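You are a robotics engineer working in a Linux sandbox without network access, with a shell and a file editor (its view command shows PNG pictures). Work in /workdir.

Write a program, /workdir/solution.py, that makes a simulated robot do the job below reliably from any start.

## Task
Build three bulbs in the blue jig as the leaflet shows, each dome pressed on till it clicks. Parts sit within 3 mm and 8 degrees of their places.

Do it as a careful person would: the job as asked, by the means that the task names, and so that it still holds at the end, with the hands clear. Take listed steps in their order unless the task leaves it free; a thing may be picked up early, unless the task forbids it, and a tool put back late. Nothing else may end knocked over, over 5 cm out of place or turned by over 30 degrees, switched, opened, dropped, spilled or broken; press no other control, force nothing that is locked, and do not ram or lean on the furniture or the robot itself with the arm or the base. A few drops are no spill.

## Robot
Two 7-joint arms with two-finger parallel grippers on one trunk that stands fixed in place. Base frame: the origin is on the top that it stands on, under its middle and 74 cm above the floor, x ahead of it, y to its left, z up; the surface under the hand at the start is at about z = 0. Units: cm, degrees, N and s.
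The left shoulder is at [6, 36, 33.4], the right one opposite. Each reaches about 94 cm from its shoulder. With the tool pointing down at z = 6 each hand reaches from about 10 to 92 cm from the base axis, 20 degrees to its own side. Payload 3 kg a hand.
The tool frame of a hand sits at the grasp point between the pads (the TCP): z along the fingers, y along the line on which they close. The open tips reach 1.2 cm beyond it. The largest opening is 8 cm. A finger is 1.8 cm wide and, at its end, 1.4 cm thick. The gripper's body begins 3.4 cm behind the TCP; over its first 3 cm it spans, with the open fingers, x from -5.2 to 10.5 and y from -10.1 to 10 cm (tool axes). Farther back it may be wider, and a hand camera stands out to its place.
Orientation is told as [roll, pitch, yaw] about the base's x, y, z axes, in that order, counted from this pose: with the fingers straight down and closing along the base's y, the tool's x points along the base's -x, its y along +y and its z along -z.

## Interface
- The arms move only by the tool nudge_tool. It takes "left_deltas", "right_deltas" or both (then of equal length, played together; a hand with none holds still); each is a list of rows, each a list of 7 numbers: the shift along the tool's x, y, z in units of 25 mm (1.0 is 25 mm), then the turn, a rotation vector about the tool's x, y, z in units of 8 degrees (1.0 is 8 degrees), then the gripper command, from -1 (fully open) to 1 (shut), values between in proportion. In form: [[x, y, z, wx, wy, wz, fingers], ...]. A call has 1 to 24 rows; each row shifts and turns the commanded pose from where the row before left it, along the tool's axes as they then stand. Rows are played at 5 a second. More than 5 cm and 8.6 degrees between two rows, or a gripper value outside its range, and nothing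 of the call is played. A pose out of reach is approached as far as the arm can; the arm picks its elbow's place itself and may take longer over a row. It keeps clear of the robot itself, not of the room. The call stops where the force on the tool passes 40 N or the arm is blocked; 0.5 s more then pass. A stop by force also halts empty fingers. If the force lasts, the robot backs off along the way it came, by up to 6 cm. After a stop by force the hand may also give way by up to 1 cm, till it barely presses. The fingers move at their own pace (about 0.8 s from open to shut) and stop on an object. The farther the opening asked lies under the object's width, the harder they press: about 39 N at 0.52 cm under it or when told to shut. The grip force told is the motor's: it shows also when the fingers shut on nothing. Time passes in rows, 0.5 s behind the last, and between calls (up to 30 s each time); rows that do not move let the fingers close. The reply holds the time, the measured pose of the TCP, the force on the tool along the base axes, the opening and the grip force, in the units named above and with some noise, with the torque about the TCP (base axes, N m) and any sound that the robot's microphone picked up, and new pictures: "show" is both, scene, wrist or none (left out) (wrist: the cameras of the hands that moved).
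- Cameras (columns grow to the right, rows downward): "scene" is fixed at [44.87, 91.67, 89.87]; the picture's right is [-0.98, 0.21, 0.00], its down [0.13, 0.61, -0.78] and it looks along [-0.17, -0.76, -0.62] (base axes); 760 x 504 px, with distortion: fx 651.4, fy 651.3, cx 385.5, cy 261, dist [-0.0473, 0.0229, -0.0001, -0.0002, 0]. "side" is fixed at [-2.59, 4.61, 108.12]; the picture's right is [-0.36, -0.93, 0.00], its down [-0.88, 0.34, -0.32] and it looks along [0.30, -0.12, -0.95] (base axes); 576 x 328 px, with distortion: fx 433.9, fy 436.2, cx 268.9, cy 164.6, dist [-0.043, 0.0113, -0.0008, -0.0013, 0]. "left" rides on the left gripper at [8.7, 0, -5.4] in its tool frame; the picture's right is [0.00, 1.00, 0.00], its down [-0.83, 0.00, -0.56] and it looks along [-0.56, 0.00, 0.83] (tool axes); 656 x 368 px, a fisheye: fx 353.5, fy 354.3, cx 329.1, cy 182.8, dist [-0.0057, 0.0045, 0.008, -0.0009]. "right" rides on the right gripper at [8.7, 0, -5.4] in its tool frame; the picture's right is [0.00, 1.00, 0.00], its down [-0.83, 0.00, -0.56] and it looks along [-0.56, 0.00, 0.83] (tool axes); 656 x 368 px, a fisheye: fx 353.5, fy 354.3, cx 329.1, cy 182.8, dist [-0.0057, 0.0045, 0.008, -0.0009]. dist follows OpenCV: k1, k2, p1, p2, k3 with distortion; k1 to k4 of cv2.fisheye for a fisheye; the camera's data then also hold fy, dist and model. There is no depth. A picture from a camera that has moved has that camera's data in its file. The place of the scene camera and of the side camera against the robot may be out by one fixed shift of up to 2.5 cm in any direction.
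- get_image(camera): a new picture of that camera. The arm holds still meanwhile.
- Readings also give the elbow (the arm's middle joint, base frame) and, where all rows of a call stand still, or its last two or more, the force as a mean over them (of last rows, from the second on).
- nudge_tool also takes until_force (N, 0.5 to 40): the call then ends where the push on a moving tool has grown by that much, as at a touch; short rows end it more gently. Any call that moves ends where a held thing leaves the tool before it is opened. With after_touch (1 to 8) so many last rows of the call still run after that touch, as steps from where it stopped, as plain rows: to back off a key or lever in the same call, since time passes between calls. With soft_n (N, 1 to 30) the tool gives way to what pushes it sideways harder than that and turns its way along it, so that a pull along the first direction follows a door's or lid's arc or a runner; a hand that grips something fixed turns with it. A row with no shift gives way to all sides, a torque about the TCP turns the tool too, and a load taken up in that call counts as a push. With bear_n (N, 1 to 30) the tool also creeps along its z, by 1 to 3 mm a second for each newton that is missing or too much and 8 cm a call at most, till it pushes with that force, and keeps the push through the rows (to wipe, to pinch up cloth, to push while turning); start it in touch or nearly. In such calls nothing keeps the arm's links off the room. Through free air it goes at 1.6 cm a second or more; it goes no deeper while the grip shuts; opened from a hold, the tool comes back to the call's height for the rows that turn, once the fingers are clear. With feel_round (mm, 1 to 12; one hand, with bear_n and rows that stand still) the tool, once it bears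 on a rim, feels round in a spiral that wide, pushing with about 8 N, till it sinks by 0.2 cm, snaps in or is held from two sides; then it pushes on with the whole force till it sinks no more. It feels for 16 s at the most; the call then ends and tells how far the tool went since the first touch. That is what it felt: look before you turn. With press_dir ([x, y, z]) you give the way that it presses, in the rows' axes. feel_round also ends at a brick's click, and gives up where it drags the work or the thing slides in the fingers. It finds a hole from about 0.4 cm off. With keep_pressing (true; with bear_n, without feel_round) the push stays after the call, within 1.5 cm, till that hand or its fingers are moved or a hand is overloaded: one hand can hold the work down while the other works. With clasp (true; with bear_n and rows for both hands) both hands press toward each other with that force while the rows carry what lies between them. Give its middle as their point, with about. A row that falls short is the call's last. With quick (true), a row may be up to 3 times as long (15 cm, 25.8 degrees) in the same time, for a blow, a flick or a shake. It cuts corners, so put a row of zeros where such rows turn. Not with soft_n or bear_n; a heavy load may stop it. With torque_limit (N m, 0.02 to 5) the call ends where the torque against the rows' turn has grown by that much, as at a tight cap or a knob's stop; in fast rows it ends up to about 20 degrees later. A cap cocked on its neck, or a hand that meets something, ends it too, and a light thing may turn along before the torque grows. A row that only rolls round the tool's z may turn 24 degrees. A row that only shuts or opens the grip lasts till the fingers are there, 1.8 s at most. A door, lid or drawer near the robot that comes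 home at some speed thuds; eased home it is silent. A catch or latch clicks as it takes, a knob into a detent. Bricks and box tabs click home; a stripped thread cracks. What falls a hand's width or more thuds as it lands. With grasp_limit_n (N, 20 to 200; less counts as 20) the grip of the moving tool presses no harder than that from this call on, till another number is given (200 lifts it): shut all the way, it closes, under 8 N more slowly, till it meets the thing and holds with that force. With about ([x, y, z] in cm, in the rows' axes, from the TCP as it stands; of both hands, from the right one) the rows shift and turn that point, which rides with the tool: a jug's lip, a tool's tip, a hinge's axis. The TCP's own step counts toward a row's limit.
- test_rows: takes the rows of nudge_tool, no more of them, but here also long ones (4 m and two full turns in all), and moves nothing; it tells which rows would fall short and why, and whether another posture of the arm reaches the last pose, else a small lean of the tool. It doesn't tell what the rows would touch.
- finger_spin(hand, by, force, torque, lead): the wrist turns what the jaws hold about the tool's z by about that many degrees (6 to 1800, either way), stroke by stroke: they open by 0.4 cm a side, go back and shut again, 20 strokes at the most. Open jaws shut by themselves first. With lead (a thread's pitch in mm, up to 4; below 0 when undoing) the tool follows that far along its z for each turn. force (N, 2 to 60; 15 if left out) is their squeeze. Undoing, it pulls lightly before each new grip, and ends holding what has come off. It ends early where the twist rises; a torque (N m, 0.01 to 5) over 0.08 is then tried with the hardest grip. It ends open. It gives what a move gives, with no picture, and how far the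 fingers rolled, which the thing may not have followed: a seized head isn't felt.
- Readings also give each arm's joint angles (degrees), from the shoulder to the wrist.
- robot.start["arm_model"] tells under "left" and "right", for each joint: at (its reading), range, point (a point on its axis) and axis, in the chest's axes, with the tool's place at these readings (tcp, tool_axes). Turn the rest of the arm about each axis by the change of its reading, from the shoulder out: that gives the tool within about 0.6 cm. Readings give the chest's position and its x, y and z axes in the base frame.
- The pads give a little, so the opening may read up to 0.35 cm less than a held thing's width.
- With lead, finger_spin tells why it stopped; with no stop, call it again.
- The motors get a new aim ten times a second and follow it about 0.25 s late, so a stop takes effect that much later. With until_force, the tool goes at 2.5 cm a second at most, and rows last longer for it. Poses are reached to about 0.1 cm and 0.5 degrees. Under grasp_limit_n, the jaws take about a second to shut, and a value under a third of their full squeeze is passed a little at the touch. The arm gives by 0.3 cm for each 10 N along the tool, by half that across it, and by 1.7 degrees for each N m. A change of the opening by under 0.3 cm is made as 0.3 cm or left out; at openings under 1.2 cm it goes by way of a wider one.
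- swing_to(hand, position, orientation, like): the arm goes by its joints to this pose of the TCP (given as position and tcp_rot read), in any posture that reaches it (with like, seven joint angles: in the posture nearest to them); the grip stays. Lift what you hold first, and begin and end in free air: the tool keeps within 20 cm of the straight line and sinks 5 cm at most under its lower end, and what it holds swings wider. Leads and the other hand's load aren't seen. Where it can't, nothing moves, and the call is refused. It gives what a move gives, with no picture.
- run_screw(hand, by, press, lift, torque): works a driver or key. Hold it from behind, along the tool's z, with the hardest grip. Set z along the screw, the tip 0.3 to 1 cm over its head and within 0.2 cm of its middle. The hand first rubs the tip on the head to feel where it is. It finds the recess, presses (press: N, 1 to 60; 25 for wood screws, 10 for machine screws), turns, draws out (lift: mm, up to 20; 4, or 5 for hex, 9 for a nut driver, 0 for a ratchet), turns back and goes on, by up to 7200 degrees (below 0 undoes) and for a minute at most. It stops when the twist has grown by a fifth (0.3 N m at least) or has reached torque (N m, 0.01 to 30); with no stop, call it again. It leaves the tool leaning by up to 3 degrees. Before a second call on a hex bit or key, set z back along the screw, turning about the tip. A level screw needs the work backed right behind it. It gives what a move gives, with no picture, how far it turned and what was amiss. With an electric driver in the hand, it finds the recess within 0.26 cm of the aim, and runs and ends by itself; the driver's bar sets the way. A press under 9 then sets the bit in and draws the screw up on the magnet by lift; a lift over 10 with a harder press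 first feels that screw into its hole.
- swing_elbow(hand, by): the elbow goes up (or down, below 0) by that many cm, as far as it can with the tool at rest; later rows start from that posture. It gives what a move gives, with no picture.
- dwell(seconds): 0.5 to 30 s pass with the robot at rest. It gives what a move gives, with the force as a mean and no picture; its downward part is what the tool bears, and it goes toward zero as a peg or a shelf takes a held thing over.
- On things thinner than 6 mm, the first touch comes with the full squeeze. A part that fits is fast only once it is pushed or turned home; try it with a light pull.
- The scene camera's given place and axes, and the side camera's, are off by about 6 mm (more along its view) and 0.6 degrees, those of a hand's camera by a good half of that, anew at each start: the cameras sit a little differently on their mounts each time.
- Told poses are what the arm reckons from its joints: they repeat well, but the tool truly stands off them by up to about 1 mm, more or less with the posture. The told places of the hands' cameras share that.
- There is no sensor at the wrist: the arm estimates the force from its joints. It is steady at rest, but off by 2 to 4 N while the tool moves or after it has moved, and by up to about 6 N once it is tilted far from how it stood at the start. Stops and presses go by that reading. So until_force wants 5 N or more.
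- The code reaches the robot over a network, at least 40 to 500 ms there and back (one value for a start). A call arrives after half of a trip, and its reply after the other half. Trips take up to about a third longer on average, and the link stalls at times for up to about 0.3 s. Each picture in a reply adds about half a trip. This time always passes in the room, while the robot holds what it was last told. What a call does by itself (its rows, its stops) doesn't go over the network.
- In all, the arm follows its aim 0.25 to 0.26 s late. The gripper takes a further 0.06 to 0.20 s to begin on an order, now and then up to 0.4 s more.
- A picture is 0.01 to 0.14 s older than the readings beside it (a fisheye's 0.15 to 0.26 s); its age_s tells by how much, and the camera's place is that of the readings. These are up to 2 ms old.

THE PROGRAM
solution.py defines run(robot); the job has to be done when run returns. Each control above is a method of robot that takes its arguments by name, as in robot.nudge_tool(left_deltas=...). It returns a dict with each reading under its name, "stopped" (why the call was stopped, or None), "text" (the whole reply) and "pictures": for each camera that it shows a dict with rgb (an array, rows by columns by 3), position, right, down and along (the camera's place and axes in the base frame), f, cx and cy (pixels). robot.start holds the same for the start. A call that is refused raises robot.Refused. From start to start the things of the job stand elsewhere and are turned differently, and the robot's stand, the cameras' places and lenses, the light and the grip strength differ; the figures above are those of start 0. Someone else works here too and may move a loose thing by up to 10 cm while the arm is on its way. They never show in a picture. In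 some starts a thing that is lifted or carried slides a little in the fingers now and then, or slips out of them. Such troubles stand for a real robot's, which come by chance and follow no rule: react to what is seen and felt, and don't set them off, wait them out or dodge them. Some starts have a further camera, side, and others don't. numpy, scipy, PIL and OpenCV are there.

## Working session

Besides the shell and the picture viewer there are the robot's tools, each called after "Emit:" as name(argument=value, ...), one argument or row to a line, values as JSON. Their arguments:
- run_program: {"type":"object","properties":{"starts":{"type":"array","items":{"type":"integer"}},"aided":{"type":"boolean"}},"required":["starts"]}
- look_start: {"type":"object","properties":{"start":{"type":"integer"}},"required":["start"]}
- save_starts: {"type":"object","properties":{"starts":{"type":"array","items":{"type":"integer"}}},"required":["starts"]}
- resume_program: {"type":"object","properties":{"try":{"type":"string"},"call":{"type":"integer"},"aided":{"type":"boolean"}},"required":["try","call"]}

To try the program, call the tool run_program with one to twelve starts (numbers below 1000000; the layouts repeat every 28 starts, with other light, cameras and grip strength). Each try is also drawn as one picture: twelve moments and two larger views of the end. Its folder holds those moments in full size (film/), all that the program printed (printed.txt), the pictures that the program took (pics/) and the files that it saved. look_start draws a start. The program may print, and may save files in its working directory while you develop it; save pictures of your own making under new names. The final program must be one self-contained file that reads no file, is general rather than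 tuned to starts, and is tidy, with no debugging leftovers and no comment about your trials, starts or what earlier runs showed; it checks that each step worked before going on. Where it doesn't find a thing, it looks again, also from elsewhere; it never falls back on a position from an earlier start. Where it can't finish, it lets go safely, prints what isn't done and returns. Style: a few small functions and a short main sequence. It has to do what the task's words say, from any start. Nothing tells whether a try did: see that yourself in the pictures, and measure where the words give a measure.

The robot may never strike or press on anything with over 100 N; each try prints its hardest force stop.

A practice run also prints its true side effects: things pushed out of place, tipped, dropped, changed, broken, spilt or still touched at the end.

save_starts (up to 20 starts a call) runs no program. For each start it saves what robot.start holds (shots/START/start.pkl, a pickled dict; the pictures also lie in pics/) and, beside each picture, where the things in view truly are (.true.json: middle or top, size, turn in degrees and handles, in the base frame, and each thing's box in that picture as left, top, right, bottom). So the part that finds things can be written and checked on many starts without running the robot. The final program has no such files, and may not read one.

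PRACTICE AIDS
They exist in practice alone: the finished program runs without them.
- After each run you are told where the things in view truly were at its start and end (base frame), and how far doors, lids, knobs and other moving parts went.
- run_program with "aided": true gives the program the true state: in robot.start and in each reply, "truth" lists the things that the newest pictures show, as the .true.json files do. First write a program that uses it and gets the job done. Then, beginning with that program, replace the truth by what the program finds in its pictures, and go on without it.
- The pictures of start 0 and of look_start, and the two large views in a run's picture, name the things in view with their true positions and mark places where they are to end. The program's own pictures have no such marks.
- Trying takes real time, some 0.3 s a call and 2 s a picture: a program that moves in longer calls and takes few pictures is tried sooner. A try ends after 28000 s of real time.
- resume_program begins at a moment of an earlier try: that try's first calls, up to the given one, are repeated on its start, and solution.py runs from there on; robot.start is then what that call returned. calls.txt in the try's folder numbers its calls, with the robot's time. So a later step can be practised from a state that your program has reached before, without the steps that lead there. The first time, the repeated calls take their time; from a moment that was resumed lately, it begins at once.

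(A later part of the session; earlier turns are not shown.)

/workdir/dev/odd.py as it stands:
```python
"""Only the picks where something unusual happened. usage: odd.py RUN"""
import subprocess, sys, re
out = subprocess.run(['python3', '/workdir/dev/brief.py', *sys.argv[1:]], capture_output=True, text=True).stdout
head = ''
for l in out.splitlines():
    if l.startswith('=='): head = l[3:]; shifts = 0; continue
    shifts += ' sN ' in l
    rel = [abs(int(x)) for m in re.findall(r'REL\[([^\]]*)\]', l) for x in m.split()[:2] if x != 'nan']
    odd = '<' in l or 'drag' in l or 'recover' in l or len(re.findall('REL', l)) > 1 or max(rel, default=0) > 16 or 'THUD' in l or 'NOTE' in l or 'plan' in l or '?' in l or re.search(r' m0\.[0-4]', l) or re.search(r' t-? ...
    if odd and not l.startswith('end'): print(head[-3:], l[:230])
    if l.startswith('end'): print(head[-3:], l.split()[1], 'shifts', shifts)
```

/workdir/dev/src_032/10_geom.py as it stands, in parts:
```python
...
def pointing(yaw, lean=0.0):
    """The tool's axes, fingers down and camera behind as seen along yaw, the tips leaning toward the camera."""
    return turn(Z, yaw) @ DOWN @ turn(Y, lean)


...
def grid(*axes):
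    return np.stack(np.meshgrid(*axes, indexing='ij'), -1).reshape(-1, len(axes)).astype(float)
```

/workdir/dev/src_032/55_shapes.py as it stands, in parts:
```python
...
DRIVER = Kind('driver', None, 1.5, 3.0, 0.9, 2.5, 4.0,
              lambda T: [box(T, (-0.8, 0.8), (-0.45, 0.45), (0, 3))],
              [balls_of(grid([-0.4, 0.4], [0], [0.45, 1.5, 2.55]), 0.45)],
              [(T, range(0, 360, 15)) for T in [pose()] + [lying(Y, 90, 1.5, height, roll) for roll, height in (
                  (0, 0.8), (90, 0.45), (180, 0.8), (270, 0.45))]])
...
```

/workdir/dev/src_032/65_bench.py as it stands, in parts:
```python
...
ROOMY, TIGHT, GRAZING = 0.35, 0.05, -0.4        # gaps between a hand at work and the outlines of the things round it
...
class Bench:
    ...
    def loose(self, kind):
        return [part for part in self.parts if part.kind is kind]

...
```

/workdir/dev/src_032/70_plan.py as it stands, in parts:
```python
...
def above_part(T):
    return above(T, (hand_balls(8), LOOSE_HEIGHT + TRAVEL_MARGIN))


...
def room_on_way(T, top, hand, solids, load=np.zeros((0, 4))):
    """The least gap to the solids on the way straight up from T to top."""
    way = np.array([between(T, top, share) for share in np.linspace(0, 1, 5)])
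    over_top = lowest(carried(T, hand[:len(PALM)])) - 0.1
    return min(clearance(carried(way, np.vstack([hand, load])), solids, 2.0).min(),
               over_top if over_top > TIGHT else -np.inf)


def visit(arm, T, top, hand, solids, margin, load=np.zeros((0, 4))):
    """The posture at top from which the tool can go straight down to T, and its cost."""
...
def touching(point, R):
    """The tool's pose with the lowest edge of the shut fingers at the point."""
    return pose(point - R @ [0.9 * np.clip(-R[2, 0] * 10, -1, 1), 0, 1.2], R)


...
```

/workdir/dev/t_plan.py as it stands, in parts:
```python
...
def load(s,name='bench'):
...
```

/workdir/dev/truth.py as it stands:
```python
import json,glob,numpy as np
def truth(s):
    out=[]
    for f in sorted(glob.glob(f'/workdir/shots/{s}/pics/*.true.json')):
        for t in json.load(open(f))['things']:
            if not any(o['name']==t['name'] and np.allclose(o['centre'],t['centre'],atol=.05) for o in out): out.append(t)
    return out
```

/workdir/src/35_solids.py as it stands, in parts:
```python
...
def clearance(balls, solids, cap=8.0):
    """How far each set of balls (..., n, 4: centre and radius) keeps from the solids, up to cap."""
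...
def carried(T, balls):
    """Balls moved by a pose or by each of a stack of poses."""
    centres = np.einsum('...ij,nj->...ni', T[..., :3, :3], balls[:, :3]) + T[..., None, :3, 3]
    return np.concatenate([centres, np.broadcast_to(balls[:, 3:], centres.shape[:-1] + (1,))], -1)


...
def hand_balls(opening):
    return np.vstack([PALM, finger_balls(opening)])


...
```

Emit:
run_program(
  starts=[288,291,292,293,296,298,301,303,304,307,285,295],
  aided=true,
)

```text
start 288: the program ran to its end; ended at 719 s after 355 calls; force stops 0; side effects: none; picture: runs/035_start288/film.png
truly, at the start (base frame, cm): bulb body middle [11.4, -6.8, 3.4], turned -177.0 degrees; bulb driver middle [40.7, -5.0, 1.5], turned -128.0 degrees; diode plate middle [21.5, -44.2, 0.7], turned 109.0 degrees; bulb body middle [42.8, -42.1, 3.4], turned 116.0 degrees; bulb driver middle [16.5, -51.2, 1.5], turned -131.0 degrees; diode plate middle [7.0, -69.2, 0.7], turned -125.0 degrees; bulb body middle [44.3, -21.6, 3.4], turned -138.0 degrees; bulb driver middle [13.3, -27.1, 1.5], turned -2.0 degrees; diode plate middle [7.2, -52.9, 0.7], turned -146.0 degrees; opal dome middle [38.6, -31.0, 2.1], turned -112.0 degrees; opal dome middle [40.7, -68.9, 2.1], turned -124.0 degrees; opal dome middle [50.8, -73.6, 2.1], turned 20.0 degrees; leaflet middle [61.2, -41.7, 13.3], turned -89.0 degrees
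truly, at the end (base frame, cm): bulb body middle [29.2, -43.0, 4.6], turned 90.0 degrees; bulb driver middle [29.2, -51.8, 5.5], turned -89.0 degrees; diode plate middle [32.2, -81.0, 0.7], turned 170.0 degrees; bulb body middle [29.2, -34.2, 4.6], turned 91.0 degrees; bulb driver middle [29.2, -43.0, 5.5], turned -91.0 degrees; diode plate middle [7.0, -69.2, 0.7], turned -125.0 degrees; bulb body middle [29.2, -51.8, 4.6], turned -90.0 degrees; bulb driver middle [11.7, -26.5, 0.5], turned 86.0 degrees; diode plate middle [7.2, -52.9, 0.7], turned -146.0 degrees; opal dome middle [46.2, -3.2, 2.1], turned -142.0 degrees; opal dome middle [40.7, -68.9, 2.1], turned -124.0 degrees; opal dome middle [50.8, -73.6, 2.1], turned 20.0 degrees
Not finished, as no driver can be brought into the jig: socket 1 lacks its driver, plate, dome; socket 2 lacks its plate, dome; socket 3 lacks its plate, dome.

start 291: the program ran to its end; ended at 883 s after 497 calls; force stops 0; side effects: none; picture: runs/035_start291/film.png
truly, at the start (base frame, cm): bulb body middle [42.4, -28.9, 3.4], turned 176.0 degrees; bulb driver middle [38.3, -10.4, 0.5], turned 118.0 degrees; diode plate middle [8.6, -55.8, 0.7], turned 151.0 degrees; bulb body middle [28.4, -19.6, 4.0], turned -176.0 degrees; bulb driver middle [15.7, -44.1, 1.5], turned 50.0 degrees; diode plate middle [17.2, -52.2, 0.7], turned 16.0 degrees; bulb body middle [35.4, -58.2, 3.4], turned 27.0 degrees; bulb driver middle [16.9, -6.5, 1.5], turned 153.0 degrees; diode plate middle [37.7, -94.6, 0.7], turned -118.0 degrees; opal dome middle [42.2, -41.7, 2.1], turned -140.0 degrees; opal dome middle [18.2, -63.7, 2.1], turned -7.0 degrees; opal dome middle [7.9, -86.1, 2.1], turned 38.0 degrees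; leaflet middle [60.1, 33.0, 13.3], turned -90.0 degrees; scrap tray middle [32.2, 6.0, 1.5], turned -90.0 degrees
truly, at the end (base frame, cm): bulb body middle [29.2, -44.2, 4.6], turned 91.0 degrees; bulb driver middle [29.2, -52.9, 5.5], turned -90.0 degrees; diode plate middle [29.2, -53.0, 7.8], turned -114.0 degrees; bulb body middle [29.2, -52.9, 4.6], turned 90.0 degrees; bulb driver middle [29.2, -61.8, 5.5], turned -90.0 degrees; diode plate middle [29.2, -61.8, 7.8], turned 107.0 degrees; bulb body middle [29.2, -61.8, 4.6], turned 90.0 degrees; diode plate middle [29.2, -44.1, 7.8], turned -88.0 degrees; opal dome middle [29.2, -44.2, 9.4], turned -170.0 degrees; opal dome middle [29.2, -61.8, 9.4], turned 114.0 degrees; opal dome middle [29.2, -52.9, 9.4], turned 98.0 degrees

start 292: the program ran to its end; ended at 861 s after 533 calls; force stops 0; side effects: none; picture: runs/035_start292/film.png
truly, at the start (base frame, cm): bulb body middle [37.7, 6.5, 3.4], turned 11.0 degrees; bulb driver middle [8.7, 7.8, 1.5], turned -138.0 degrees; diode plate middle [29.5, -34.8, 0.7], turned 118.0 degrees; bulb body middle [50.0, 16.3, 3.4], turned 78.0 degrees; bulb driver middle [28.7, 10.9, 2.1], turned 135.0 degrees; diode plate middle [11.3, -47.6, 0.7], turned -59.0 degrees; bulb body middle [18.7, -10.8, 3.4], turned 22.0 degrees; bulb driver middle [23.3, -15.9, 0.8], turned 2.0 degrees; diode plate middle [19.2, -25.5, 0.7], turned 77.0 degrees; opal dome middle [30.8, -60.4, 2.1], turned -134.0 degrees; opal dome middle [36.7, -23.6, 2.1], turned 139.0 degrees; opal dome middle [27.7, -50.1, 2.1], turned -180.0 degrees; leaflet middle [54.7, -17.5, 13.3], turned -97.0 degrees
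truly, at the end (base frame, cm): bulb body middle [29.2, -4.2, 4.6], turned 92.0 degrees; bulb driver middle [29.2, -13.0, 5.5], turned -90.0 degrees; diode plate middle [29.2, -4.2, 7.8], turned 120.0 degrees; bulb body middle [29.2, -21.8, 4.6], turned 90.0 degrees; diode plate middle [29.2, -21.8, 7.8], turned 118.0 degrees; bulb body middle [29.2, -13.0, 4.6], turned 90.0 degrees; bulb driver middle [29.3, -21.8, 5.5], turned -90.0 degrees; diode plate middle [29.2, -13.0, 7.8], turned 137.0 degrees; opal dome middle [29.2, -21.8, 9.4], turned -10.0 degrees; opal dome middle [29.2, -13.0, 9.4], turned 110.0 degrees; opal dome middle [29.2, -4.2, 9.4], turned -53.0 degrees

start 293: the program ran to its end; ended at 958 s after 537 calls; force stops 0; side effects: none; picture: runs/035_start293/film.png
truly, at the start (base frame, cm): bulb body middle [16.7, -25.8, 3.4], turned 142.0 degrees; bulb driver middle [45.1, -12.5, 1.5], turned 96.0 degrees; diode plate middle [42.1, -39.6, 0.7], turned 73.0 degrees; bulb body middle [23.0, -4.7, 4.0], turned -153.0 degrees; bulb driver middle [39.9, -8.9, 1.5], turned 46.0 degrees; diode plate middle [26.1, -72.4, 0.7], turned -161.0 degrees; bulb body middle [40.1, -16.9, 2.0], turned 61.0 degrees; bulb driver middle [42.4, -13.1, 1.5], turned 83.0 degrees; diode plate middle [36.7, -77.0, 0.7], turned -18.0 degrees; opal dome middle [39.6, -27.9, 2.1], turned -106.0 degrees; opal dome middle [19.9, -42.7, 2.1], turned 40.0 degrees; opal dome middle [34.8, -60.2, 2.1], turned 147.0 degrees; leaflet middle [59.3, -31.5, 13.3], turned -93.0 degrees
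truly, at the end (base frame, cm): bulb body middle [29.2, -29.2, 4.6], turned 90.0 degrees; bulb driver middle [29.2, -38.0, 5.5], turned -89.0 degrees; diode plate middle [29.2, -29.1, 7.8], turned 133.0 degrees; bulb body middle [29.2, -38.0, 4.6], turned 91.0 degrees; bulb driver middle [29.2, -46.8, 5.5], turned -91.0 degrees; diode plate middle [29.2, -38.1, 7.8], turned -100.0 degrees; bulb body middle [29.2, -46.8, 4.6], turned 89.0 degrees; bulb driver middle [29.2, -29.2, 5.5], turned -90.0 degrees; diode plate middle [29.2, -46.8, 7.8], turned 41.0 degrees; opal dome middle [29.2, -29.2, 9.4], turned -105.0 degrees; opal dome middle [29.2, -38.0, 9.4], turned -49.0 degrees; opal dome middle [29.2, -46.8, 9.4], turned 146.0 degrees

start 296: the program ran to its end; ended at 1071 s after 584 calls; force stops 0; side effects: none; picture: runs/035_start296/film.png
truly, at the start (base frame, cm): bulb body middle [41.3, -26.1, 3.4], turned 100.0 degrees; bulb driver middle [53.1, -10.6, 1.5], turned -151.0 degrees; diode plate middle [24.5, -61.8, 0.7], turned 41.0 degrees; bulb body middle [3.7, -17.2, 3.4], turned -53.0 degrees; bulb driver middle [32.6, -16.2, 2.1], turned 172.0 degrees; diode plate middle [42.0, -44.6, 0.7], turned -86.0 degrees; bulb body middle [33.7, -36.8, 3.4], turned -28.0 degrees; bulb driver middle [17.4, -31.5, 1.5], turned -160.0 degrees; diode plate middle [23.1, -78.2, 0.7], turned 129.0 degrees; opal dome middle [42.8, -67.7, 2.1], turned 92.0 degrees; opal dome middle [20.7, -88.8, 2.1], turned 65.0 degrees; opal dome middle [9.7, -54.3, 2.1], turned -133.0 degrees; leaflet middle [59.3, -41.7, 13.3], turned -85.0 degrees
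truly, at the end (base frame, cm): bulb body middle [29.2, -34.2, 4.6], turned 90.0 degrees; bulb driver middle [29.2, -34.3, 5.5], turned -90.0 degrees; diode plate middle [29.3, -34.2, 7.8], turned 101.0 degrees; bulb body middle [29.2, -51.8, 4.6], turned 91.0 degrees; bulb driver middle [29.2, -42.9, 5.5], turned -89.0 degrees; diode plate middle [29.2, -51.8, 7.8], turned 152.0 degrees; bulb body middle [29.2, -42.9, 4.6], turned 91.0 degrees; bulb driver middle [29.2, -51.8, 5.5], turned -90.0 degrees; diode plate middle [29.3, -42.9, 7.8], turned -174.0 degrees; opal dome middle [29.2, -34.2, 9.4], turned 154.0 degrees; opal dome middle [29.2, -42.9, 9.4], turned 66.0 degrees; opal dome middle [29.2, -51.8, 9.4], turned 167.0 degrees

start 298: the program ran to its end; ended at 964 s after 527 calls; force stops 0; side effects: none; picture: runs/035_start298/film.png
truly, at the start (base frame, cm): bulb body middle [21.3, -25.4, 4.0], turned 171.0 degrees; bulb driver middle [28.5, -48.0, 1.5], turned 138.0 degrees; diode plate middle [35.4, -65.8, 0.7], turned 107.0 degrees; bulb body middle [36.6, -50.2, 3.4], turned 8.0 degrees; bulb driver middle [22.0, -32.3, 2.1], turned 19.0 degrees; diode plate middle [18.4, -88.4, 0.7], turned 113.0 degrees; bulb body middle [8.1, -61.0, 3.4], turned 117.0 degrees; bulb driver middle [29.8, -53.1, 1.5], turned 153.0 degrees; diode plate middle [33.7, -100.2, 0.7], turned -82.0 degrees; opal dome middle [15.9, -74.9, 2.1], turned 2.0 degrees; opal dome middle [27.2, -107.9, 2.1], turned 83.0 degrees; opal dome middle [5.2, -90.0, 2.1], turned -10.0 degrees; scrap tray middle [27.2, 1.0, 1.5], turned -90.0 degrees; leaflet middle [55.1, 28.0, 13.3], turned -90.0 degrees
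truly, at the end (base frame, cm): bulb body middle [24.2, -58.0, 4.6], turned -90.0 degrees; bulb driver middle [24.2, -66.8, 5.5], turned -90.0 degrees; diode plate middle [24.1, -66.8, 7.8], turned 137.0 degrees; bulb body middle [24.2, -66.8, 4.6], turned -90.0 degrees; bulb driver middle [24.2, -49.2, 5.5], turned -91.0 degrees; diode plate middle [24.3, -57.9, 7.8], turned 111.0 degrees; bulb body middle [24.2, -49.1, 4.6], turned 90.0 degrees; bulb driver middle [24.2, -57.9, 5.5], turned -90.0 degrees; diode plate middle [24.2, -49.1, 7.8], turned -25.0 degrees; opal dome middle [24.2, -66.8, 9.4], turned 32.0 degrees; opal dome middle [24.2, -58.0, 9.4], turned 54.0 degrees; opal dome middle [24.2, -49.1, 9.4], turned 50.0 degrees

start 301: the program ran to its end; ended at 856 s after 477 calls; force stops 0; side effects: none; picture: runs/035_start301/film.png
truly, at the start (base frame, cm): bulb body middle [24.9, 28.9, 3.4], turned -130.0 degrees; bulb driver middle [29.7, 46.3, 2.1], turned 179.0 degrees; diode plate middle [38.8, 6.0, 0.7], turned -122.0 degrees; bulb body middle [39.2, 26.3, 3.4], turned 174.0 degrees; bulb driver middle [10.0, 47.3, 1.5], turned -151.0 degrees; diode plate middle [48.5, -3.2, 0.7], turned -53.0 degrees; bulb body middle [18.0, 17.6, 3.4], turned -79.0 degrees; bulb driver middle [9.2, 55.7, 1.5], turned -109.0 degrees; diode plate middle [12.3, -0.2, 0.7], turned 168.0 degrees; opal dome middle [21.1, 4.2, 2.1], turned -166.0 degrees; opal dome middle [31.9, -5.4, 2.1], turned 92.0 degrees; opal dome middle [50.0, -14.5, 2.1], turned 145.0 degrees; leaflet middle [57.0, 25.8, 13.3], turned -88.0 degrees; scrap tray middle [32.2, 76.0, 1.5], turned -90.0 degrees
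truly, at the end (base frame, cm): bulb body middle [29.2, 25.8, 4.6], turned 90.0 degrees; bulb driver middle [29.2, 8.2, 5.5], turned -90.0 degrees; diode plate middle [29.2, 8.2, 7.8], turned -121.0 degrees; bulb body middle [29.2, 8.2, 4.6], turned 90.0 degrees; bulb driver middle [29.2, 17.1, 5.5], turned -90.0 degrees; diode plate middle [29.2, 25.8, 7.8], turned -25.0 degrees; bulb body middle [29.2, 17.0, 4.6], turned -90.0 degrees; bulb driver middle [29.2, 25.8, 5.5], turned -90.0 degrees; diode plate middle [29.2, 17.0, 7.8], turned 79.0 degrees; opal dome middle [29.2, 8.2, 9.4], turned -165.0 degrees; opal dome middle [29.2, 17.0, 9.4], turned 93.0 degrees; opal dome middle [29.2, 25.8, 9.4], turned -155.0 degrees

start 303: the program ran to its end; ended at 909 s after 523 calls; force stops 0; side effects: none; picture: runs/035_start303/film.png
truly, at the start (base frame, cm): bulb body middle [41.8, 32.2, 3.4], turned 151.0 degrees; bulb driver middle [38.0, 46.6, 1.5], turned -89.0 degrees; diode plate middle [16.7, -7.2, 0.7], turned 81.0 degrees; bulb body middle [10.8, 6.4, 3.4], turned 156.0 degrees; bulb driver middle [32.6, 12.4, 0.5], turned -150.0 degrees; diode plate middle [19.2, -38.1, 0.7], turned 48.0 degrees; bulb body middle [35.3, -10.0, 2.0], turned 111.0 degrees; bulb driver middle [22.7, 3.0, 1.5], turned -116.0 degrees; diode plate middle [23.1, -22.7, 0.7], turned 180.0 degrees; opal dome middle [44.3, -10.6, 2.1], turned 152.0 degrees; opal dome middle [41.3, -26.6, 2.1], turned 7.0 degrees; opal dome middle [32.9, -40.9, 2.1], turned 69.0 degrees; leaflet middle [61.5, -9.2, 13.3], turned -92.0 degrees; scrap tray middle [32.2, 56.0, 1.5], turned -90.0 degrees
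truly, at the end (base frame, cm): bulb body middle [29.2, -3.0, 4.6], turned 89.0 degrees; bulb driver middle [29.2, 5.8, 5.5], turned -89.0 degrees; diode plate middle [29.2, -3.0, 7.8], turned 109.0 degrees; bulb body middle [29.2, 5.8, 4.6], turned -89.0 degrees; bulb driver middle [29.2, -3.0, 5.5], turned -91.0 degrees; diode plate middle [29.2, 5.8, 7.8], turned 78.0 degrees; bulb body middle [29.2, -11.8, 4.6], turned 90.0 degrees; bulb driver middle [29.1, -11.8, 5.5], turned -90.0 degrees; diode plate middle [29.1, -11.8, 7.8], turned 179.0 degrees; opal dome middle [29.2, 5.8, 9.4], turned -147.0 degrees; opal dome middle [29.2, -11.8, 9.4], turned -24.0 degrees; opal dome middle [29.2, -3.0, 9.4], turned 159.0 degrees

start 304: the program ran to its end; ended at 831 s after 504 calls; force stops 0; side effects: none; picture: runs/035_start304/film.png
truly, at the start (base frame, cm): bulb body middle [42.9, 19.4, 3.4], turned -34.0 degrees; bulb driver middle [10.7, 19.6, 1.5], turned -134.0 degrees; diode plate middle [16.0, -16.7, 0.7], turned 126.0 degrees; bulb body middle [24.3, -2.3, 3.4], turned 74.0 degrees; bulb driver middle [12.6, -7.6, 1.5], turned 43.0 degrees; diode plate middle [42.1, -14.0, 0.7], turned -38.0 degrees; bulb body middle [23.4, 11.4, 2.0], turned 16.0 degrees; bulb driver middle [17.6, 24.8, 1.5], turned -137.0 degrees; diode plate middle [24.0, -33.0, 0.7], turned -172.0 degrees; opal dome middle [24.9, -24.5, 2.1], turned -85.0 degrees; opal dome middle [39.0, 1.9, 2.1], turned -48.0 degrees; opal dome middle [40.7, -34.3, 2.1], turned -95.0 degrees; leaflet middle [59.1, 3.1, 13.3], turned -90.0 degrees
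truly, at the end (base frame, cm): bulb body middle [29.2, -11.8, 4.6], turned -91.0 degrees; bulb driver middle [29.2, -3.0, 5.5], turned -90.0 degrees; diode plate middle [29.2, -3.0, 7.8], turned 160.0 degrees; bulb body middle [29.2, -3.0, 4.6], turned 90.0 degrees; bulb driver middle [29.2, 5.8, 5.5], turned -90.0 degrees; diode plate middle [29.1, -11.8, 7.8], turned -67.0 degrees; bulb body middle [29.2, 5.8, 4.6], turned 90.0 degrees; bulb driver middle [29.2, -11.9, 5.5], turned -91.0 degrees; diode plate middle [29.2, 5.7, 7.8], turned -113.0 degrees; opal dome middle [29.2, -3.0, 9.4], turned -84.0 degrees; opal dome middle [29.2, -11.8, 9.4], turned 41.0 degrees; opal dome middle [29.2, 5.8, 9.4], turned -65.0 degrees

start 307: the program ran to its end; ended at 779 s after 475 calls; force stops 0; side effects: none; picture: runs/035_start307/film.png
truly, at the start (base frame, cm): bulb body middle [42.7, 6.7, 3.4], turned 121.0 degrees; bulb driver middle [37.7, 3.4, 0.5], turned 94.0 degrees; diode plate middle [23.3, -44.1, 0.7], turned -134.0 degrees; bulb body middle [32.2, 23.3, 3.4], turned 148.0 degrees; bulb driver middle [15.1, 8.3, 1.5], turned 34.0 degrees; diode plate middle [35.6, -41.6, 0.7], turned 179.0 degrees; bulb body middle [28.7, -3.0, 4.0], turned 111.0 degrees; bulb driver middle [43.2, -12.8, 1.5], turned -143.0 degrees; diode plate middle [27.5, -64.1, 0.7], turned 73.0 degrees; opal dome middle [17.2, -22.8, 2.1], turned -26.0 degrees; opal dome middle [39.8, -26.7, 2.1], turned -23.0 degrees; opal dome middle [50.8, -51.3, 2.1], turned 17.0 degrees; leaflet middle [59.6, -20.2, 13.3], turned -89.0 degrees
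truly, at the end (base frame, cm): bulb body middle [29.2, -23.0, 4.6], turned 91.0 degrees; bulb driver middle [29.2, -31.9, 5.5], turned -91.0 degrees; bulb body middle [29.2, -31.8, 4.6], turned 90.0 degrees; bulb driver middle [29.2, -14.2, 5.5], turned -90.0 degrees; diode plate middle [29.2, -31.8, 7.8], turned -151.0 degrees; bulb body middle [29.2, -14.2, 4.6], turned 90.0 degrees; diode plate middle [29.2, -22.9, 7.8], turned 159.0 degrees; opal dome middle [29.2, -23.0, 9.4], turned -85.0 degrees; opal dome middle [29.2, -14.2, 9.4], turned 37.0 degrees; opal dome middle [29.2, -31.8, 9.4], turned -43.0 degrees

start 285: the program ran to its end; ended at 881 s after 493 calls; force stops 0; side effects: none; picture: runs/035_start285/film.png
truly, at the start (base frame, cm): bulb body middle [33.1, 26.3, 3.4], turned -43.0 degrees; bulb driver middle [31.0, -3.7, 1.5], turned -27.0 degrees; diode plate middle [46.0, -52.9, 0.7], turned 177.0 degrees; bulb body middle [8.0, -14.3, 3.4], turned 58.0 degrees; bulb driver middle [19.1, 22.4, 2.1], turned 50.0 degrees; diode plate middle [36.4, -51.3, 0.7], turned 94.0 degrees; bulb body middle [2.2, 17.6, 3.4], turned -175.0 degrees; bulb driver middle [35.8, -1.0, 1.5], turned 154.0 degrees; diode plate middle [5.3, -23.0, 0.7], turned 170.0 degrees; opal dome middle [38.6, -25.4, 2.1], turned 163.0 degrees; opal dome middle [36.1, -34.8, 2.1], turned -164.0 degrees; opal dome middle [19.1, -57.9, 2.1], turned 136.0 degrees; leaflet middle [56.3, -16.3, 13.3], turned -91.0 degrees
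truly, at the end (base frame, cm): bulb body middle [24.2, -26.8, 4.6], turned -89.0 degrees; diode plate middle [24.2, -18.0, 7.8], turned -153.0 degrees; bulb body middle [24.2, -9.2, 4.6], turned 89.0 degrees; diode plate middle [24.2, -9.2, 7.8], turned -177.0 degrees; bulb body middle [24.2, -18.0, 4.6], turned -90.0 degrees; diode plate middle [24.2, -26.9, 7.8], turned 140.0 degrees; opal dome middle [24.2, -18.0, 9.4], turned 162.0 degrees; opal dome middle [24.2, -9.2, 9.4], turned -164.0 degrees; opal dome middle [24.2, -26.8, 9.4], turned 107.0 degrees

start 295: the program ran to its end; ended at 872 s after 505 calls; force stops 0; side effects: none; picture: runs/035_start295/film.png
truly, at the start (base frame, cm): bulb body middle [4.8, -22.1, 3.4], turned 52.0 degrees; bulb driver middle [30.3, -15.9, 2.1], turned 157.0 degrees; diode plate middle [22.2, -64.9, 0.7], turned 102.0 degrees; bulb body middle [40.7, -30.0, 3.4], turned -29.0 degrees; bulb driver middle [20.9, -30.8, 1.5], turned 111.0 degrees; diode plate middle [20.0, -81.8, 0.7], turned -143.0 degrees; bulb body middle [23.1, 3.6, 3.4], turned -117.0 degrees; bulb driver middle [31.6, -7.1, 2.1], turned 131.0 degrees; diode plate middle [47.6, -71.3, 0.7], turned -100.0 degrees; opal dome middle [31.0, -63.2, 2.1], turned 109.0 degrees; opal dome middle [4.2, -56.8, 2.1], turned 95.0 degrees; opal dome middle [47.8, -54.9, 2.1], turned -60.0 degrees; leaflet middle [58.9, -24.8, 13.3], turned -92.0 degrees
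truly, at the end (base frame, cm): bulb body middle [29.2, -46.8, 4.6], turned -91.0 degrees; bulb driver middle [29.3, -29.2, 5.5], turned -90.0 degrees; diode plate middle [29.2, -29.3, 7.8], turned 162.0 degrees; bulb body middle [29.2, -29.2, 4.6], turned -90.0 degrees; bulb driver middle [29.2, -38.0, 5.5], turned -89.0 degrees; diode plate middle [29.3, -46.8, 7.8], turned -56.0 degrees; bulb body middle [29.2, -38.0, 4.6], turned 89.0 degrees; bulb driver middle [29.2, -46.8, 5.5], turned -91.0 degrees; diode plate middle [29.1, -38.0, 7.8], turned -72.0 degrees; opal dome middle [29.2, -46.8, 9.4], turned 138.0 degrees; opal dome middle [29.2, -38.0, 9.4], turned -177.0 degrees; opal dome middle [29.2, -29.2, 9.4], turned -30.0 degrees
```

```bash
cd /workdir; python3 dev/odd.py 035 | cut -c1-200; python3 dev/brief.py 035 288 | cut -c1-220
```

```text
285 89 l body (8,-14) s0 c2.0 m0.87 REL[2 -2 -3] !1.13 t0 t5
285 881.2s shifts 3
288 126 r driver (13,-27) sN c23.6 R <the right arm finds no way> recover search
288 131 l driver (13,-27) sN c21.3 RRRR <the left arm finds no way> recover search
288 144 l driver (13,-27) sN c23.3 !4.60 LEFT THE <the driver has slipped out of the fingers> recover search t-65
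288 718.9s shifts 6
291 107 r body (42,-29) s0 c5.5 RR m0.91 REL[0 -2 -13] !1.12 t0 t5
291 195 r driver (17,-7) s0 c11.5 RR m0.88 REL[-18 2 4] !z8.17 p-0.03
291 251 r driver (46,-23) s1 c6.7 RRR m0.89 REL[-17 1 8] !z8.18 p-0.02
291 372 r dome (18,-64) s2 c7.0 REFIT-NO <the dome isn't where it was> recover search <the dome is gone> recover search
291 883.3s shifts 2
292 105 l body (12,-13) s1 c1.0 m0.79 REL[5 5 -7] !1.12 t0 t9
292 291 l driver (46,21) s2 c1.2 m0.85 REL[-17 -2 24] !z8.15 p-0.05
292 382 r plate (11,-48) sN c19.7 m0.90 !4.08 LEFT THE <the plate has slipped out of the fingers> recover search
292 860.6s shifts 5
293 172 r body (37,-17) sN c17.0 m0.45 !4.24
293 273 r driver (40,-9) s2 c6.9 RR m0.89 REL[-17 -6 16] !z8.15 p-0.05
293 957.9s shifts 4
295 872.0s shifts 2
296 1071.2s shifts 5
298 104 l driver (22,-32) sN c11.6 m0.93 !0.16 t8
298 963.5s shifts 4
301 60 r body (18,18) s1 c1.5 m0.80 REL[3 4 -2] !1.13 t1 <the body is gone> recover search t-6
301 185 l driver (10,47) sN c19.7 R m0.45 !0.04
301 855.5s shifts 2
303 85 l driver (32,14) sN c12.6 !z2.28 <something is in the way to the driver> recover search
303 199 r body (33,-12) sN c9.2 m0.48 !0.01 t43
303 908.9s shifts 6
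304 109 l body (43,19) s2 c0.8 m0.80 REL[0 -3 -1] !1.12 t-1 plan15s
304 830.9s shifts 5
307 779.0s shifts 2
== 035_start288
 search
75 r plate (21,-44) sN c16.8 RRR m0.87 !-0.16
100 r driver (16,-51) sN c17.9 RRR m0.73 !-0.03
126 r driver (13,-27) sN c23.6 R <the right arm finds no way> recover search
131 l driver (13,-27) sN c21.3 RRRR <the left arm finds no way> recover search
144 l driver (13,-27) sN c23.3 !4.60 LEFT THE <the driver has slipped out of the fingers> recover search t-65
165 r body (43,-42) s0 c5.2 RR m0.79 REL[6 1 -2] !1.16 t-1 t42
191 r body (44,-22) s2 c5.7 RR m0.78 REL[7 -8 -8] !1.20 t0 t3
219 r body (11,-7) s1 c6.5 m0.73 REL[-5 4 10] !1.17 t-1
246 r driver (41,-5) s2 c6.4 RR m0.91 REL[5 -1 1] !z8.17 p-0.03
279 r driver (12,-87) s1 c6.8 RR m0.88 REL[-2 -2 -3] !z8.14 p-0.06
311 l dome (39,-31) sN c9.3 m0.72 !0.01
end 718.9s real 826 cpu 118
```

```bash
cd /workdir; for r in 035_start288 032_start204 027_start176 024_start148 022_start120; do echo == $r; grep -A14 "pick  <plan.*driver \[ *1[23]\.[0-9]* -2[67]" runs/$r/log.txt | grep -v "pic \|search\|recover" | awk '/pick  <plan/ && !/-2[67]\./ {skip=1} /pick  <plan.*driver \[ *1[23]\.[0-9]* -2[67]/ {skip=0} !skip' | sed 's/  */ /g; s/other.*//' | cut -c1-250 | head -16; done
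```

```text
== 035_start288
 126 266.9 pick <plan right <driver [ 13.26 -27.16 0. ] yaw-3 tilt0.0 m0.94 d23> cost23.6 sockNone goal[ 24.15 -71.08 0. ] g[-31. 54. 54.]>
 127 272.9 REFUSED swing_to right from T[ 17.26 -22.01 12.11][-20.5 43. 48.1] [-51.6 53.7 87.2 160.3 -43.3 87.7 41.1] to [ 13.54 -26.73 11.25] [-44.16 50.67 78.49 162.35 -40.78 92.53 38.95] 
 127 272.9 STUCK the right arm finds no way
 128 274.4 inspect <driver [ 13.26 -27.16 0. ] yaw-3 tilt0.0 m0.94 d23>
 131 282.5 pick <plan left <driver [ 13.29 -27.17 0. ] yaw-5 tilt0.0 m0.93 d23> cost21.3 sockNone goal[ 46.15 -11.08 0. ] g[ -42. -24. -114.]>
 137 303.4 REFUSED swing_to left from T[35.78 6.23 46.27][ 0. 0.1 -24.9] [ 46.3 -25. -1.1 125. -0.5 80.1 20.5] to [ 13.51 -26.85 11.59] [ 27.38 46.26 52.19 125.86 -1.39 0.38 -61.22] 
 138 305.7 REFUSED swing_to left from T[ 31.9 -14.5 21.91][ -5.8 -3.1 -83. ] [ 36.4 10.6 26. 125.4 -1. 40.6 -20.5] to [ 13.51 -26.85 11.59] [ 27.38 46.26 52.19 125.86 -1.39 0.38 -61.22] 
 139 307.4 REFUSED swing_to left from T[ 23.01 -21.43 13.3 ][ -22.2 -8.1 -106.5] [ 31.8 28.4 39.1 125.7 -1.1 20.4 -41. ] to [ 13.51 -26.85 11.59] [ 27.38 46.26 52.19 125.86 -1.39 0.38 -61.22] 
 140 309.0 REFUSED swing_to left from T[ 18.02 -24.27 11.52][ -32.3 -13.8 -114.3] [ 29.6 37.2 45.6 125.8 -1.8 10.5 -50.3] to [ 13.51 -26.85 11.59] [ 27.38 46.26 52.19 125.86 -1.39 0.38 -61.22] 
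 140 309.0 STUCK the left arm finds no way
 141 310.6 inspect <driver [ 13.29 -27.17 0. ] yaw-5 tilt0.0 m0.93 d23>
 144 320.3 pick <plan left <driver [ 13.33 -26.97 0. ] yaw-2 tilt0.0 m0.95 d22> cost23.3 sockNone goal[ 46.15 -11.08 0. ] g[-24. 57. 41.]>
 149 332.8 REFIT driver True moved [0.01 0.01 0. ] err [0.03 0.14 0. ] tilt 0.0/0 yaw -3/-2.0
 153 341.5 ! row 4 the held thing left the tool; the comman [ 13.76 -26.58 7.39] w 0.0 foot 4.60
 153 341.5 STUCK the driver has slipped out of the fingers
 162 360.4 inspect <body [ 42.73 -42.13 -0.03] yaw0 tilt0.0 m0.91 d42>
== 032_start204
 132 266.9 pick <plan left <driver [ 13.28 -27.06 0. ] yaw-3 tilt0.0 m0.93 d22> cost21.2 sockNone goal[ 46.19 -10.94 0. ] g[ -42. -24. -114.]>
 137 283.6 REFUSED swing_to left from T[35.78 6.08 46.29][ 0.1 -0.1 -24.7] [ 45.9 -25. -0.6 125. -0.4 79.9 20.7] to [ 13.49 -26.74 11.59] [ 28.46 45.32 51.58 126.66 1.14 -1.58 -61.14] 
 138 285.6 REFUSED swing_to left from T[ 31.74 -14.9 22.21][ -6.8 -4.1 -81.7] [ 37.2 10.2 25.5 125.8 0.1 39.3 -19.8] to [ 13.49 -26.74 11.59] [ 28.46 45.32 51.58 126.66 1.14 -1.58 -61.14] 
 139 287.0 REFUSED swing_to left from T[ 22.85 -21.68 13.6 ][ -22.5 -9. -104.9] [ 33. 27.7 38.4 126.1 0.8 19.2 -40.7] to [ 13.49 -26.74 11.59] [ 28.46 45.32 51.58 126.66 1.14 -1.58 -61.14] 
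 140 288.3 REFUSED swing_to left from T[ 17.94 -24.44 11.68][ -32.3 -14.6 -112.8] [ 30.6 36.7 45. 126.1 -0.3 9.2 -50. ] to [ 13.49 -26.74 11.59] [ 28.46 45.32 51.58 126.66 1.14 -1.58 -61.14] 
 140 288.3 STUCK the left arm finds no way
 141 289.4 inspect <driver [ 13.28 -27.06 0. ] yaw-3 tilt0.0 m0.93 d22>
 144 297.9 pick <plan right <driver [ 13.23 -27.05 0. ] yaw-3 tilt0.0 m0.94 d23> cost23.6 sockNone goal[ 20.19 -76.94 0. ] g[-31. 54. 54.]>
 151 314.9 REFIT driver True moved [0.06 0.01 0. ] err [-0.01 0.06 0. ] tilt 0.0/0 yaw -2/-2.0
 157 329.0 set_down <plan right <driver [ 13.29 -27.04 0. ] yaw-2 tilt0.0 m0.94 d23> cost23.6 sockNone goal[ 20.19 -76.94 0. ] g[-31. 54. 54.]>
 159 330.2 HELD driver m0.91 w1.74 prior err [-0.09 0.08 0.08] err [-0.02 0.1 0.1 ] tilt 0.3/0 yaw -120/-119.0
 162 336.3 ! row 8 F by as muc [ 20.52 -77.34 2.79] w 1.74 foot -0.03
 164 339.2 inspect <body [ 42.74 -41.99 -0.04] yaw0 tilt0.0 m0.98 d42>
 168 344.6 pocket_turn = -64.00 
== 027_start176
 135 280.3 pick <plan left <driver [ 13.26 -27.14 0. ] yaw-3 tilt0.0 m0.93 d23> cost21.4 sockNone goal[ 46.22 -11.05 0. ] g[ -42. -24. -114.]>
 140 297.6 REFUSED swing_to left from T[35.84 6.2 46.24][ 0. 0.2 -24.9] [ 46.1 -24.9 -0.9 124.9 -0.4 80.2 20.4] to [ 13.47 -26.81 11.59] [ 27.13 46.84 50.87 126.15 -12.87 -1.29 -49.53] 
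 141 299.6 REFUSED swing_to left from T[ 33.29 -14.07 21.61][ -2.4 -5. -80.5] [ 36.9 11. 24.7 125.4 -6.5 39.6 -14.7] to [ 13.47 -26.81 11.59] [ 27.13 46.84 50.87 126.15 -12.87 -1.29 -49.53] 
 142 301.2 REFUSED swing_to left from T[ 24. -21.19 12.75][ -18.4 -9.6 -104.3] [ 32.3 28.8 37.5 125.7 -9.7 19.3 -32. ] to [ 13.47 -26.81 11.59] [ 27.13 46.84 50.87 126.15 -12.87 -1.29 -49.53] 
 143 302.5 REFUSED swing_to left from T[ 18.58 -24.18 11.08][ -29.7 -14.9 -112.7] [ 30. 37.5 43.9 125.9 -10.9 9.2 -41.1] to [ 13.47 -26.81 11.59] [ 27.13 46.84 50.87 126.15 -12.87 -1.29 -49.53] 
 143 302.5 STUCK the left arm finds no way
 144 303.7 inspect <driver [ 13.26 -27.14 0. ] yaw-3 tilt0.0 m0.93 d23>
 148 314.3 pick <plan right <driver [ 13.43 -27.08 0. ] yaw-2 tilt0.0 m0.94 d23> cost23.5 sockNone goal[ 20.22 -77.05 0. ] g[-31. 54. 54.]>
 152 329.8 REFUSED swing_to right from T[ 44.42 -57.19 30.2 ][ -5.2 44.3 -28.5] [-60.7 13.1 40. 109.3 -15.8 104.6 14. ] to [ 13.7 -26.64 11.25] [-40.21 37.17 79.73 163.39 -33.31 84.86 29.65] 
 153 331.6 REFUSED swing_to right from T[ 34.64 -35.02 15.29][-18.3 56.3 9.8] [-47.9 23. 57.3 136.7 -23.4 93.8 20.2] to [ 13.7 -26.64 11.25] [-40.21 37.17 79.73 163.39 -33.31 84.86 29.65] 
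 157 336.2 REFIT driver True moved [-0.16 -0.06 0. ] err [-0.03 -0.04 0. ] tilt 0.0/0 yaw -1/-2.0
 164 353.2 set_down <plan right <driver [ 13.27 -27.14 0. ] yaw-1 tilt0.0 m0.94 d23> cost23.5 sockNone goal[ 20.22 -77.05 0. ] g[-31. 54. 54.]>
 166 354.4 HELD driver m0.90 w1.74 prior err [0.03 0.14 0.05] err [ 0. -0.01 0.04] tilt 0.2/0 yaw -119/-120.0
 169 360.6 ! row 7 F by as muc [ 20.55 -77.53 2.89] w 1.74 foot 0.02
 171 363.4 inspect <body [ 42.79 -42.08 -0.04] yaw0 tilt0.0 m0.96 d43>
 175 369.7 pocket_turn = -64.00 
== 024_start148
 132 292.4 pick <plan left <driver [ 13.32 -27.12 0. ] yaw-2 tilt0.0 m0.93 d22> cost21.3 sockNone goal[ 46. -11.07 0. ] g[ -42. -24. -114.]>
 137 309.7 REFUSED swing_to left from T[35.85 6.07 46.27][ 0.4 -0.2 -25.1] [ 45.6 -24.8 -0.3 124.9 -0.5 80. 20.3] to [ 13.52 -26.79 11.59] [ 29.15 45. 51.16 126.69 2.38 -2.34 -61.12] 
 138 312.0 REFUSED swing_to left from T[ 31.62 -15.15 22.41][ -7.4 -4.4 -81.6] [ 38. 10.1 24.8 125.7 1. 38.9 -20.2] to [ 13.52 -26.79 11.59] [ 29.15 45. 51.16 126.69 2.38 -2.34 -61.12] 
 139 314.0 REFUSED swing_to left from T[ 22.87 -21.9 13.74][ -23. -9.7 -104.2] [ 33.6 27.5 38. 126.2 2.2 18.3 -41.3] to [ 13.52 -26.79 11.59] [ 29.15 45. 51.16 126.69 2.38 -2.34 -61.12] 
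 140 315.6 REFUSED swing_to left from T[ 17.92 -24.57 11.81][ -32.5 -15.2 -111.7] [ 31.2 36.4 44.7 126.3 1.3 8.2 -50.2] to [ 13.52 -26.79 11.59] [ 29.15 45. 51.16 126.69 2.38 -2.34 -61.12] 
 140 315.6 STUCK the left arm finds no way
 141 317.1 inspect <driver [ 13.32 -27.12 0. ] yaw-2 tilt0.0 m0.93 d22>
 144 325.6 pick <plan left <driver [ 13.35 -26.99 0. ] yaw-2 tilt0.0 m0.95 d22> cost23.3 sockNone goal[46. 4.93 0. ] g[-24. 57. 41.]>
 149 336.3 REFIT driver True moved [ 0.05 -0.06 0. ] err [0.1 0.05 0. ] tilt 0.0/0 yaw -1/-2.0
 156 352.4 set_down <plan left <driver [ 13.4 -27.05 0. ] yaw-1 tilt0.0 m0.95 d22> cost23.3 sockNone goal[46. 4.93 0. ] g[-24. 57. 41.]>
 158 353.7 HELD driver m0.84 w1.64 prior err [-0.06 0.08 -0.01] err [0.03 0.11 0.03] tilt 0.5/0 yaw -60/-59.0
 161 361.0 ! row 8 F by as much [46.57 4.81 2.8 ] w 1.64 foot 0.03
 163 364.2 inspect <body [ 42.76 -42.14 -0.04] yaw0 tilt0.0 m0.98 d42>
 175 383.8 STUCK the body is gone
 175 383.8 inspect <body [ 44.39 -21.65 -0.06] yaw0 tilt0.0 m0.97 d33>
== 022_start120
 118 226.3 pick <plan left <driver [ 13.25 -27.06 0. ] yaw-4 tilt0.0 m0.91 d22> cost20.3 sockNone goal[46. 5.06 0. ] g[-22. 52. 41.]>
 121 236.0 NO ROUTE left [-77.5 -10. -2.3 105.1 -0.5 65. 0.3] [ 13.45 65.61 63.42 122.44 2.39 9.68 89.95] [ 15.84 92.06 54.26 13.62 -26.73 10.55]
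 121 236.0 STUCK there is no clear way
 123 239.5 inspect <driver [ 13.25 -27.06 0. ] yaw-4 tilt0.0 m0.91 d22>
 128 249.8 pick <plan right <driver [ 13.28 -27.01 0. ] yaw-2 tilt0.0 m0.95 d22> cost20.7 sockNone goal[ 12. -80.94 0. ] g[-22. 52. 41.]>
 129 253.5 REFUSED swing_to right from T[ 17.48 -22.01 12.17][-20.7 43.2 48.1] [-51.5 54.4 87.1 159.9 -43.6 88.6 41.4] to [ 13.64 -26.68 10.55] [-60.78 73.28 76.63 163.02 -52.19 101.89 55.15] 
 130 254.6 REFUSED swing_to right from T[ 15.84 -24.73 11.29][-20.5 48.4 43. ] [-55.8 60.6 82.2 161.7 -46.3 93. 46.4] to [ 13.64 -26.68 10.55] [-60.78 73.28 76.63 163.02 -52.19 101.89 55.15] 
 131 255.7 REFUSED swing_to right from T[ 14.76 -25.85 10.94][-20.4 50.5 41.2] [-58. 63.4 80. 162.8 -47.7 94.9 48.6] to [ 13.64 -26.68 10.55] [-60.78 73.28 76.63 163.02 -52.19 101.89 55.15] 
 131 255.7 STUCK the right arm finds no way
 134 258.4 inspect <driver [ 13.28 -27.01 0. ] yaw-2 tilt0.0 m0.95 d22>
 137 264.4 pick <plan left <driver [ 13.26 -27.02 0. ] yaw-3 tilt0.0 m0.94 d22> cost24.5 sockNone goal[46. 5.06 0. ] g[-22. 52. 41.]>
 142 278.5 REFUSED swing_to left from T[ 23.55 -26.75 20.59][-19.9 52.5 38.8] [ 14.2 40.1 57.5 114.6 39.4 33.4 70.2] to [ 13.62 -26.7 10.55] [ 21.27 54.19 59.3 119.98 42.83 13.52 60.83] 
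 143 279.6 REFUSED swing_to left from T[ 18.85 -27.31 15.5 ][-20.6 53.2 38.6] [ 18.2 46.8 57.9 117. 42.2 24. 64.7] to [ 13.62 -26.7 10.55] [ 21.27 54.19 59.3 119.98 42.83 13.52 60.83] 
 143 279.6 STUCK the left arm finds no way
 145 281.3 inspect <driver [ 13.26 -27.02 0. ] yaw-3 tilt0.0 m0.94 d22>
 148 287.2 pick <plan right <driver [ 13.35 -27.22 0. ] yaw2 tilt0.0 m0.91 d22> cost25.6 sockNone goal[ 24. -72.94 0. ] g[-22. 52. 41.]>
```

```bash
cd /workdir; cat > /tmp/q.py <<'EOF'
__name__='x'
exec(open('/workdir/dev/t_plan.py').read())
arms,b,d=load(288,'last'); L,R=arms
part=b.loose(DRIVER)[0]; print(part.T.round(2), part.middle, np.hypot(*(part.middle-R.base)[:2]))
solids, hand, balls = b.solids([part]), hand_balls(0), carried(part.T, part.kind.balls)
tops = balls[:, 2] + balls[:, 3]
print(balls)
for name,crown in [('mean',np.r_[balls[tops > tops.max() - 0.1, :2].mean(0), tops.max()])]+[(i,np.r_[balls[i,:2],tops.max()]) for i in range(6)]:
    res=[]
    for yaw,lean in grid(range(0,360,15),[-40,-35,35,45,50,55,58]):
        T=touching(crown,pointing(yaw,lean))
        ko=clearance(carried(T,hand),L.keep_out); rm=room_on_way(T,above_part(T),hand,solids)
        if ko>0 and rm>TIGHT:
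            res.append((yaw,lean,round(ko,2),round(rm,2),[round(visit(a,T,above_part(T),hand,solids,TIGHT)[1],1) for a in arms]))
    print(name,crown,[tuple(np.round(np.r_[r[:4],r[4]],1).tolist()) for r in res])
EOF
python3 /tmp/q.py
```

```text
[[  0.09  -0.    -1.    13.26]
 [  1.     0.     0.09 -26.59]
 [  0.    -1.     0.     0.45]
 [  0.     0.     0.     1.  ]] [ 11.77 -26.46   0.45] 11.152475831900949
[[ 12.78 -26.95   0.45   0.45]
 [ 11.73 -26.85   0.45   0.45]
 [ 10.69 -26.76   0.45   0.45]
 [ 12.85 -26.15   0.45   0.45]
 [ 11.8  -26.06   0.45   0.45]
 [ 10.76 -25.97   0.45   0.45]]
mean [ 11.77 -26.46   0.9 ] []
0 [ 12.78 -26.95   0.9 ] []
1 [ 11.73 -26.85   0.9 ] []
2 [ 10.69 -26.76   0.9 ] []
3 [ 12.85 -26.15   0.9 ] [(15.0, 58.0, 0.1, 0.1, 7.3, 9.6), (30.0, 55.0, 0.0, 0.4, 6.7, 8.9), (30.0, 58.0, 0.3, 0.1, 7.2, 8.3), (45.0, 55.0, 0.2, 0.4, 6.6, 7.6), (45.0, 58.0, 0.5, 0.1, 6.9, 8.0), (60.0, 55.0, 0.2, 0.4, 6.7, 7.6), (60.0, 58.0, 0.6, 0.1, 7.5, 7.9), (75.0, 55.0, 0.1, 0.4, 7.6, 7.5), (75.0, 58.0, 0.4, 0.1, 7.9, 7.8), (90.0, 58.0, 0.2, 0.1, inf, inf)]
4 [ 11.8  -26.06   0.9 ] [(60.0, 58.0, 0.2, 0.1, 8.0, 8.1)]
5 [ 10.76 -25.97   0.9 ] []
```

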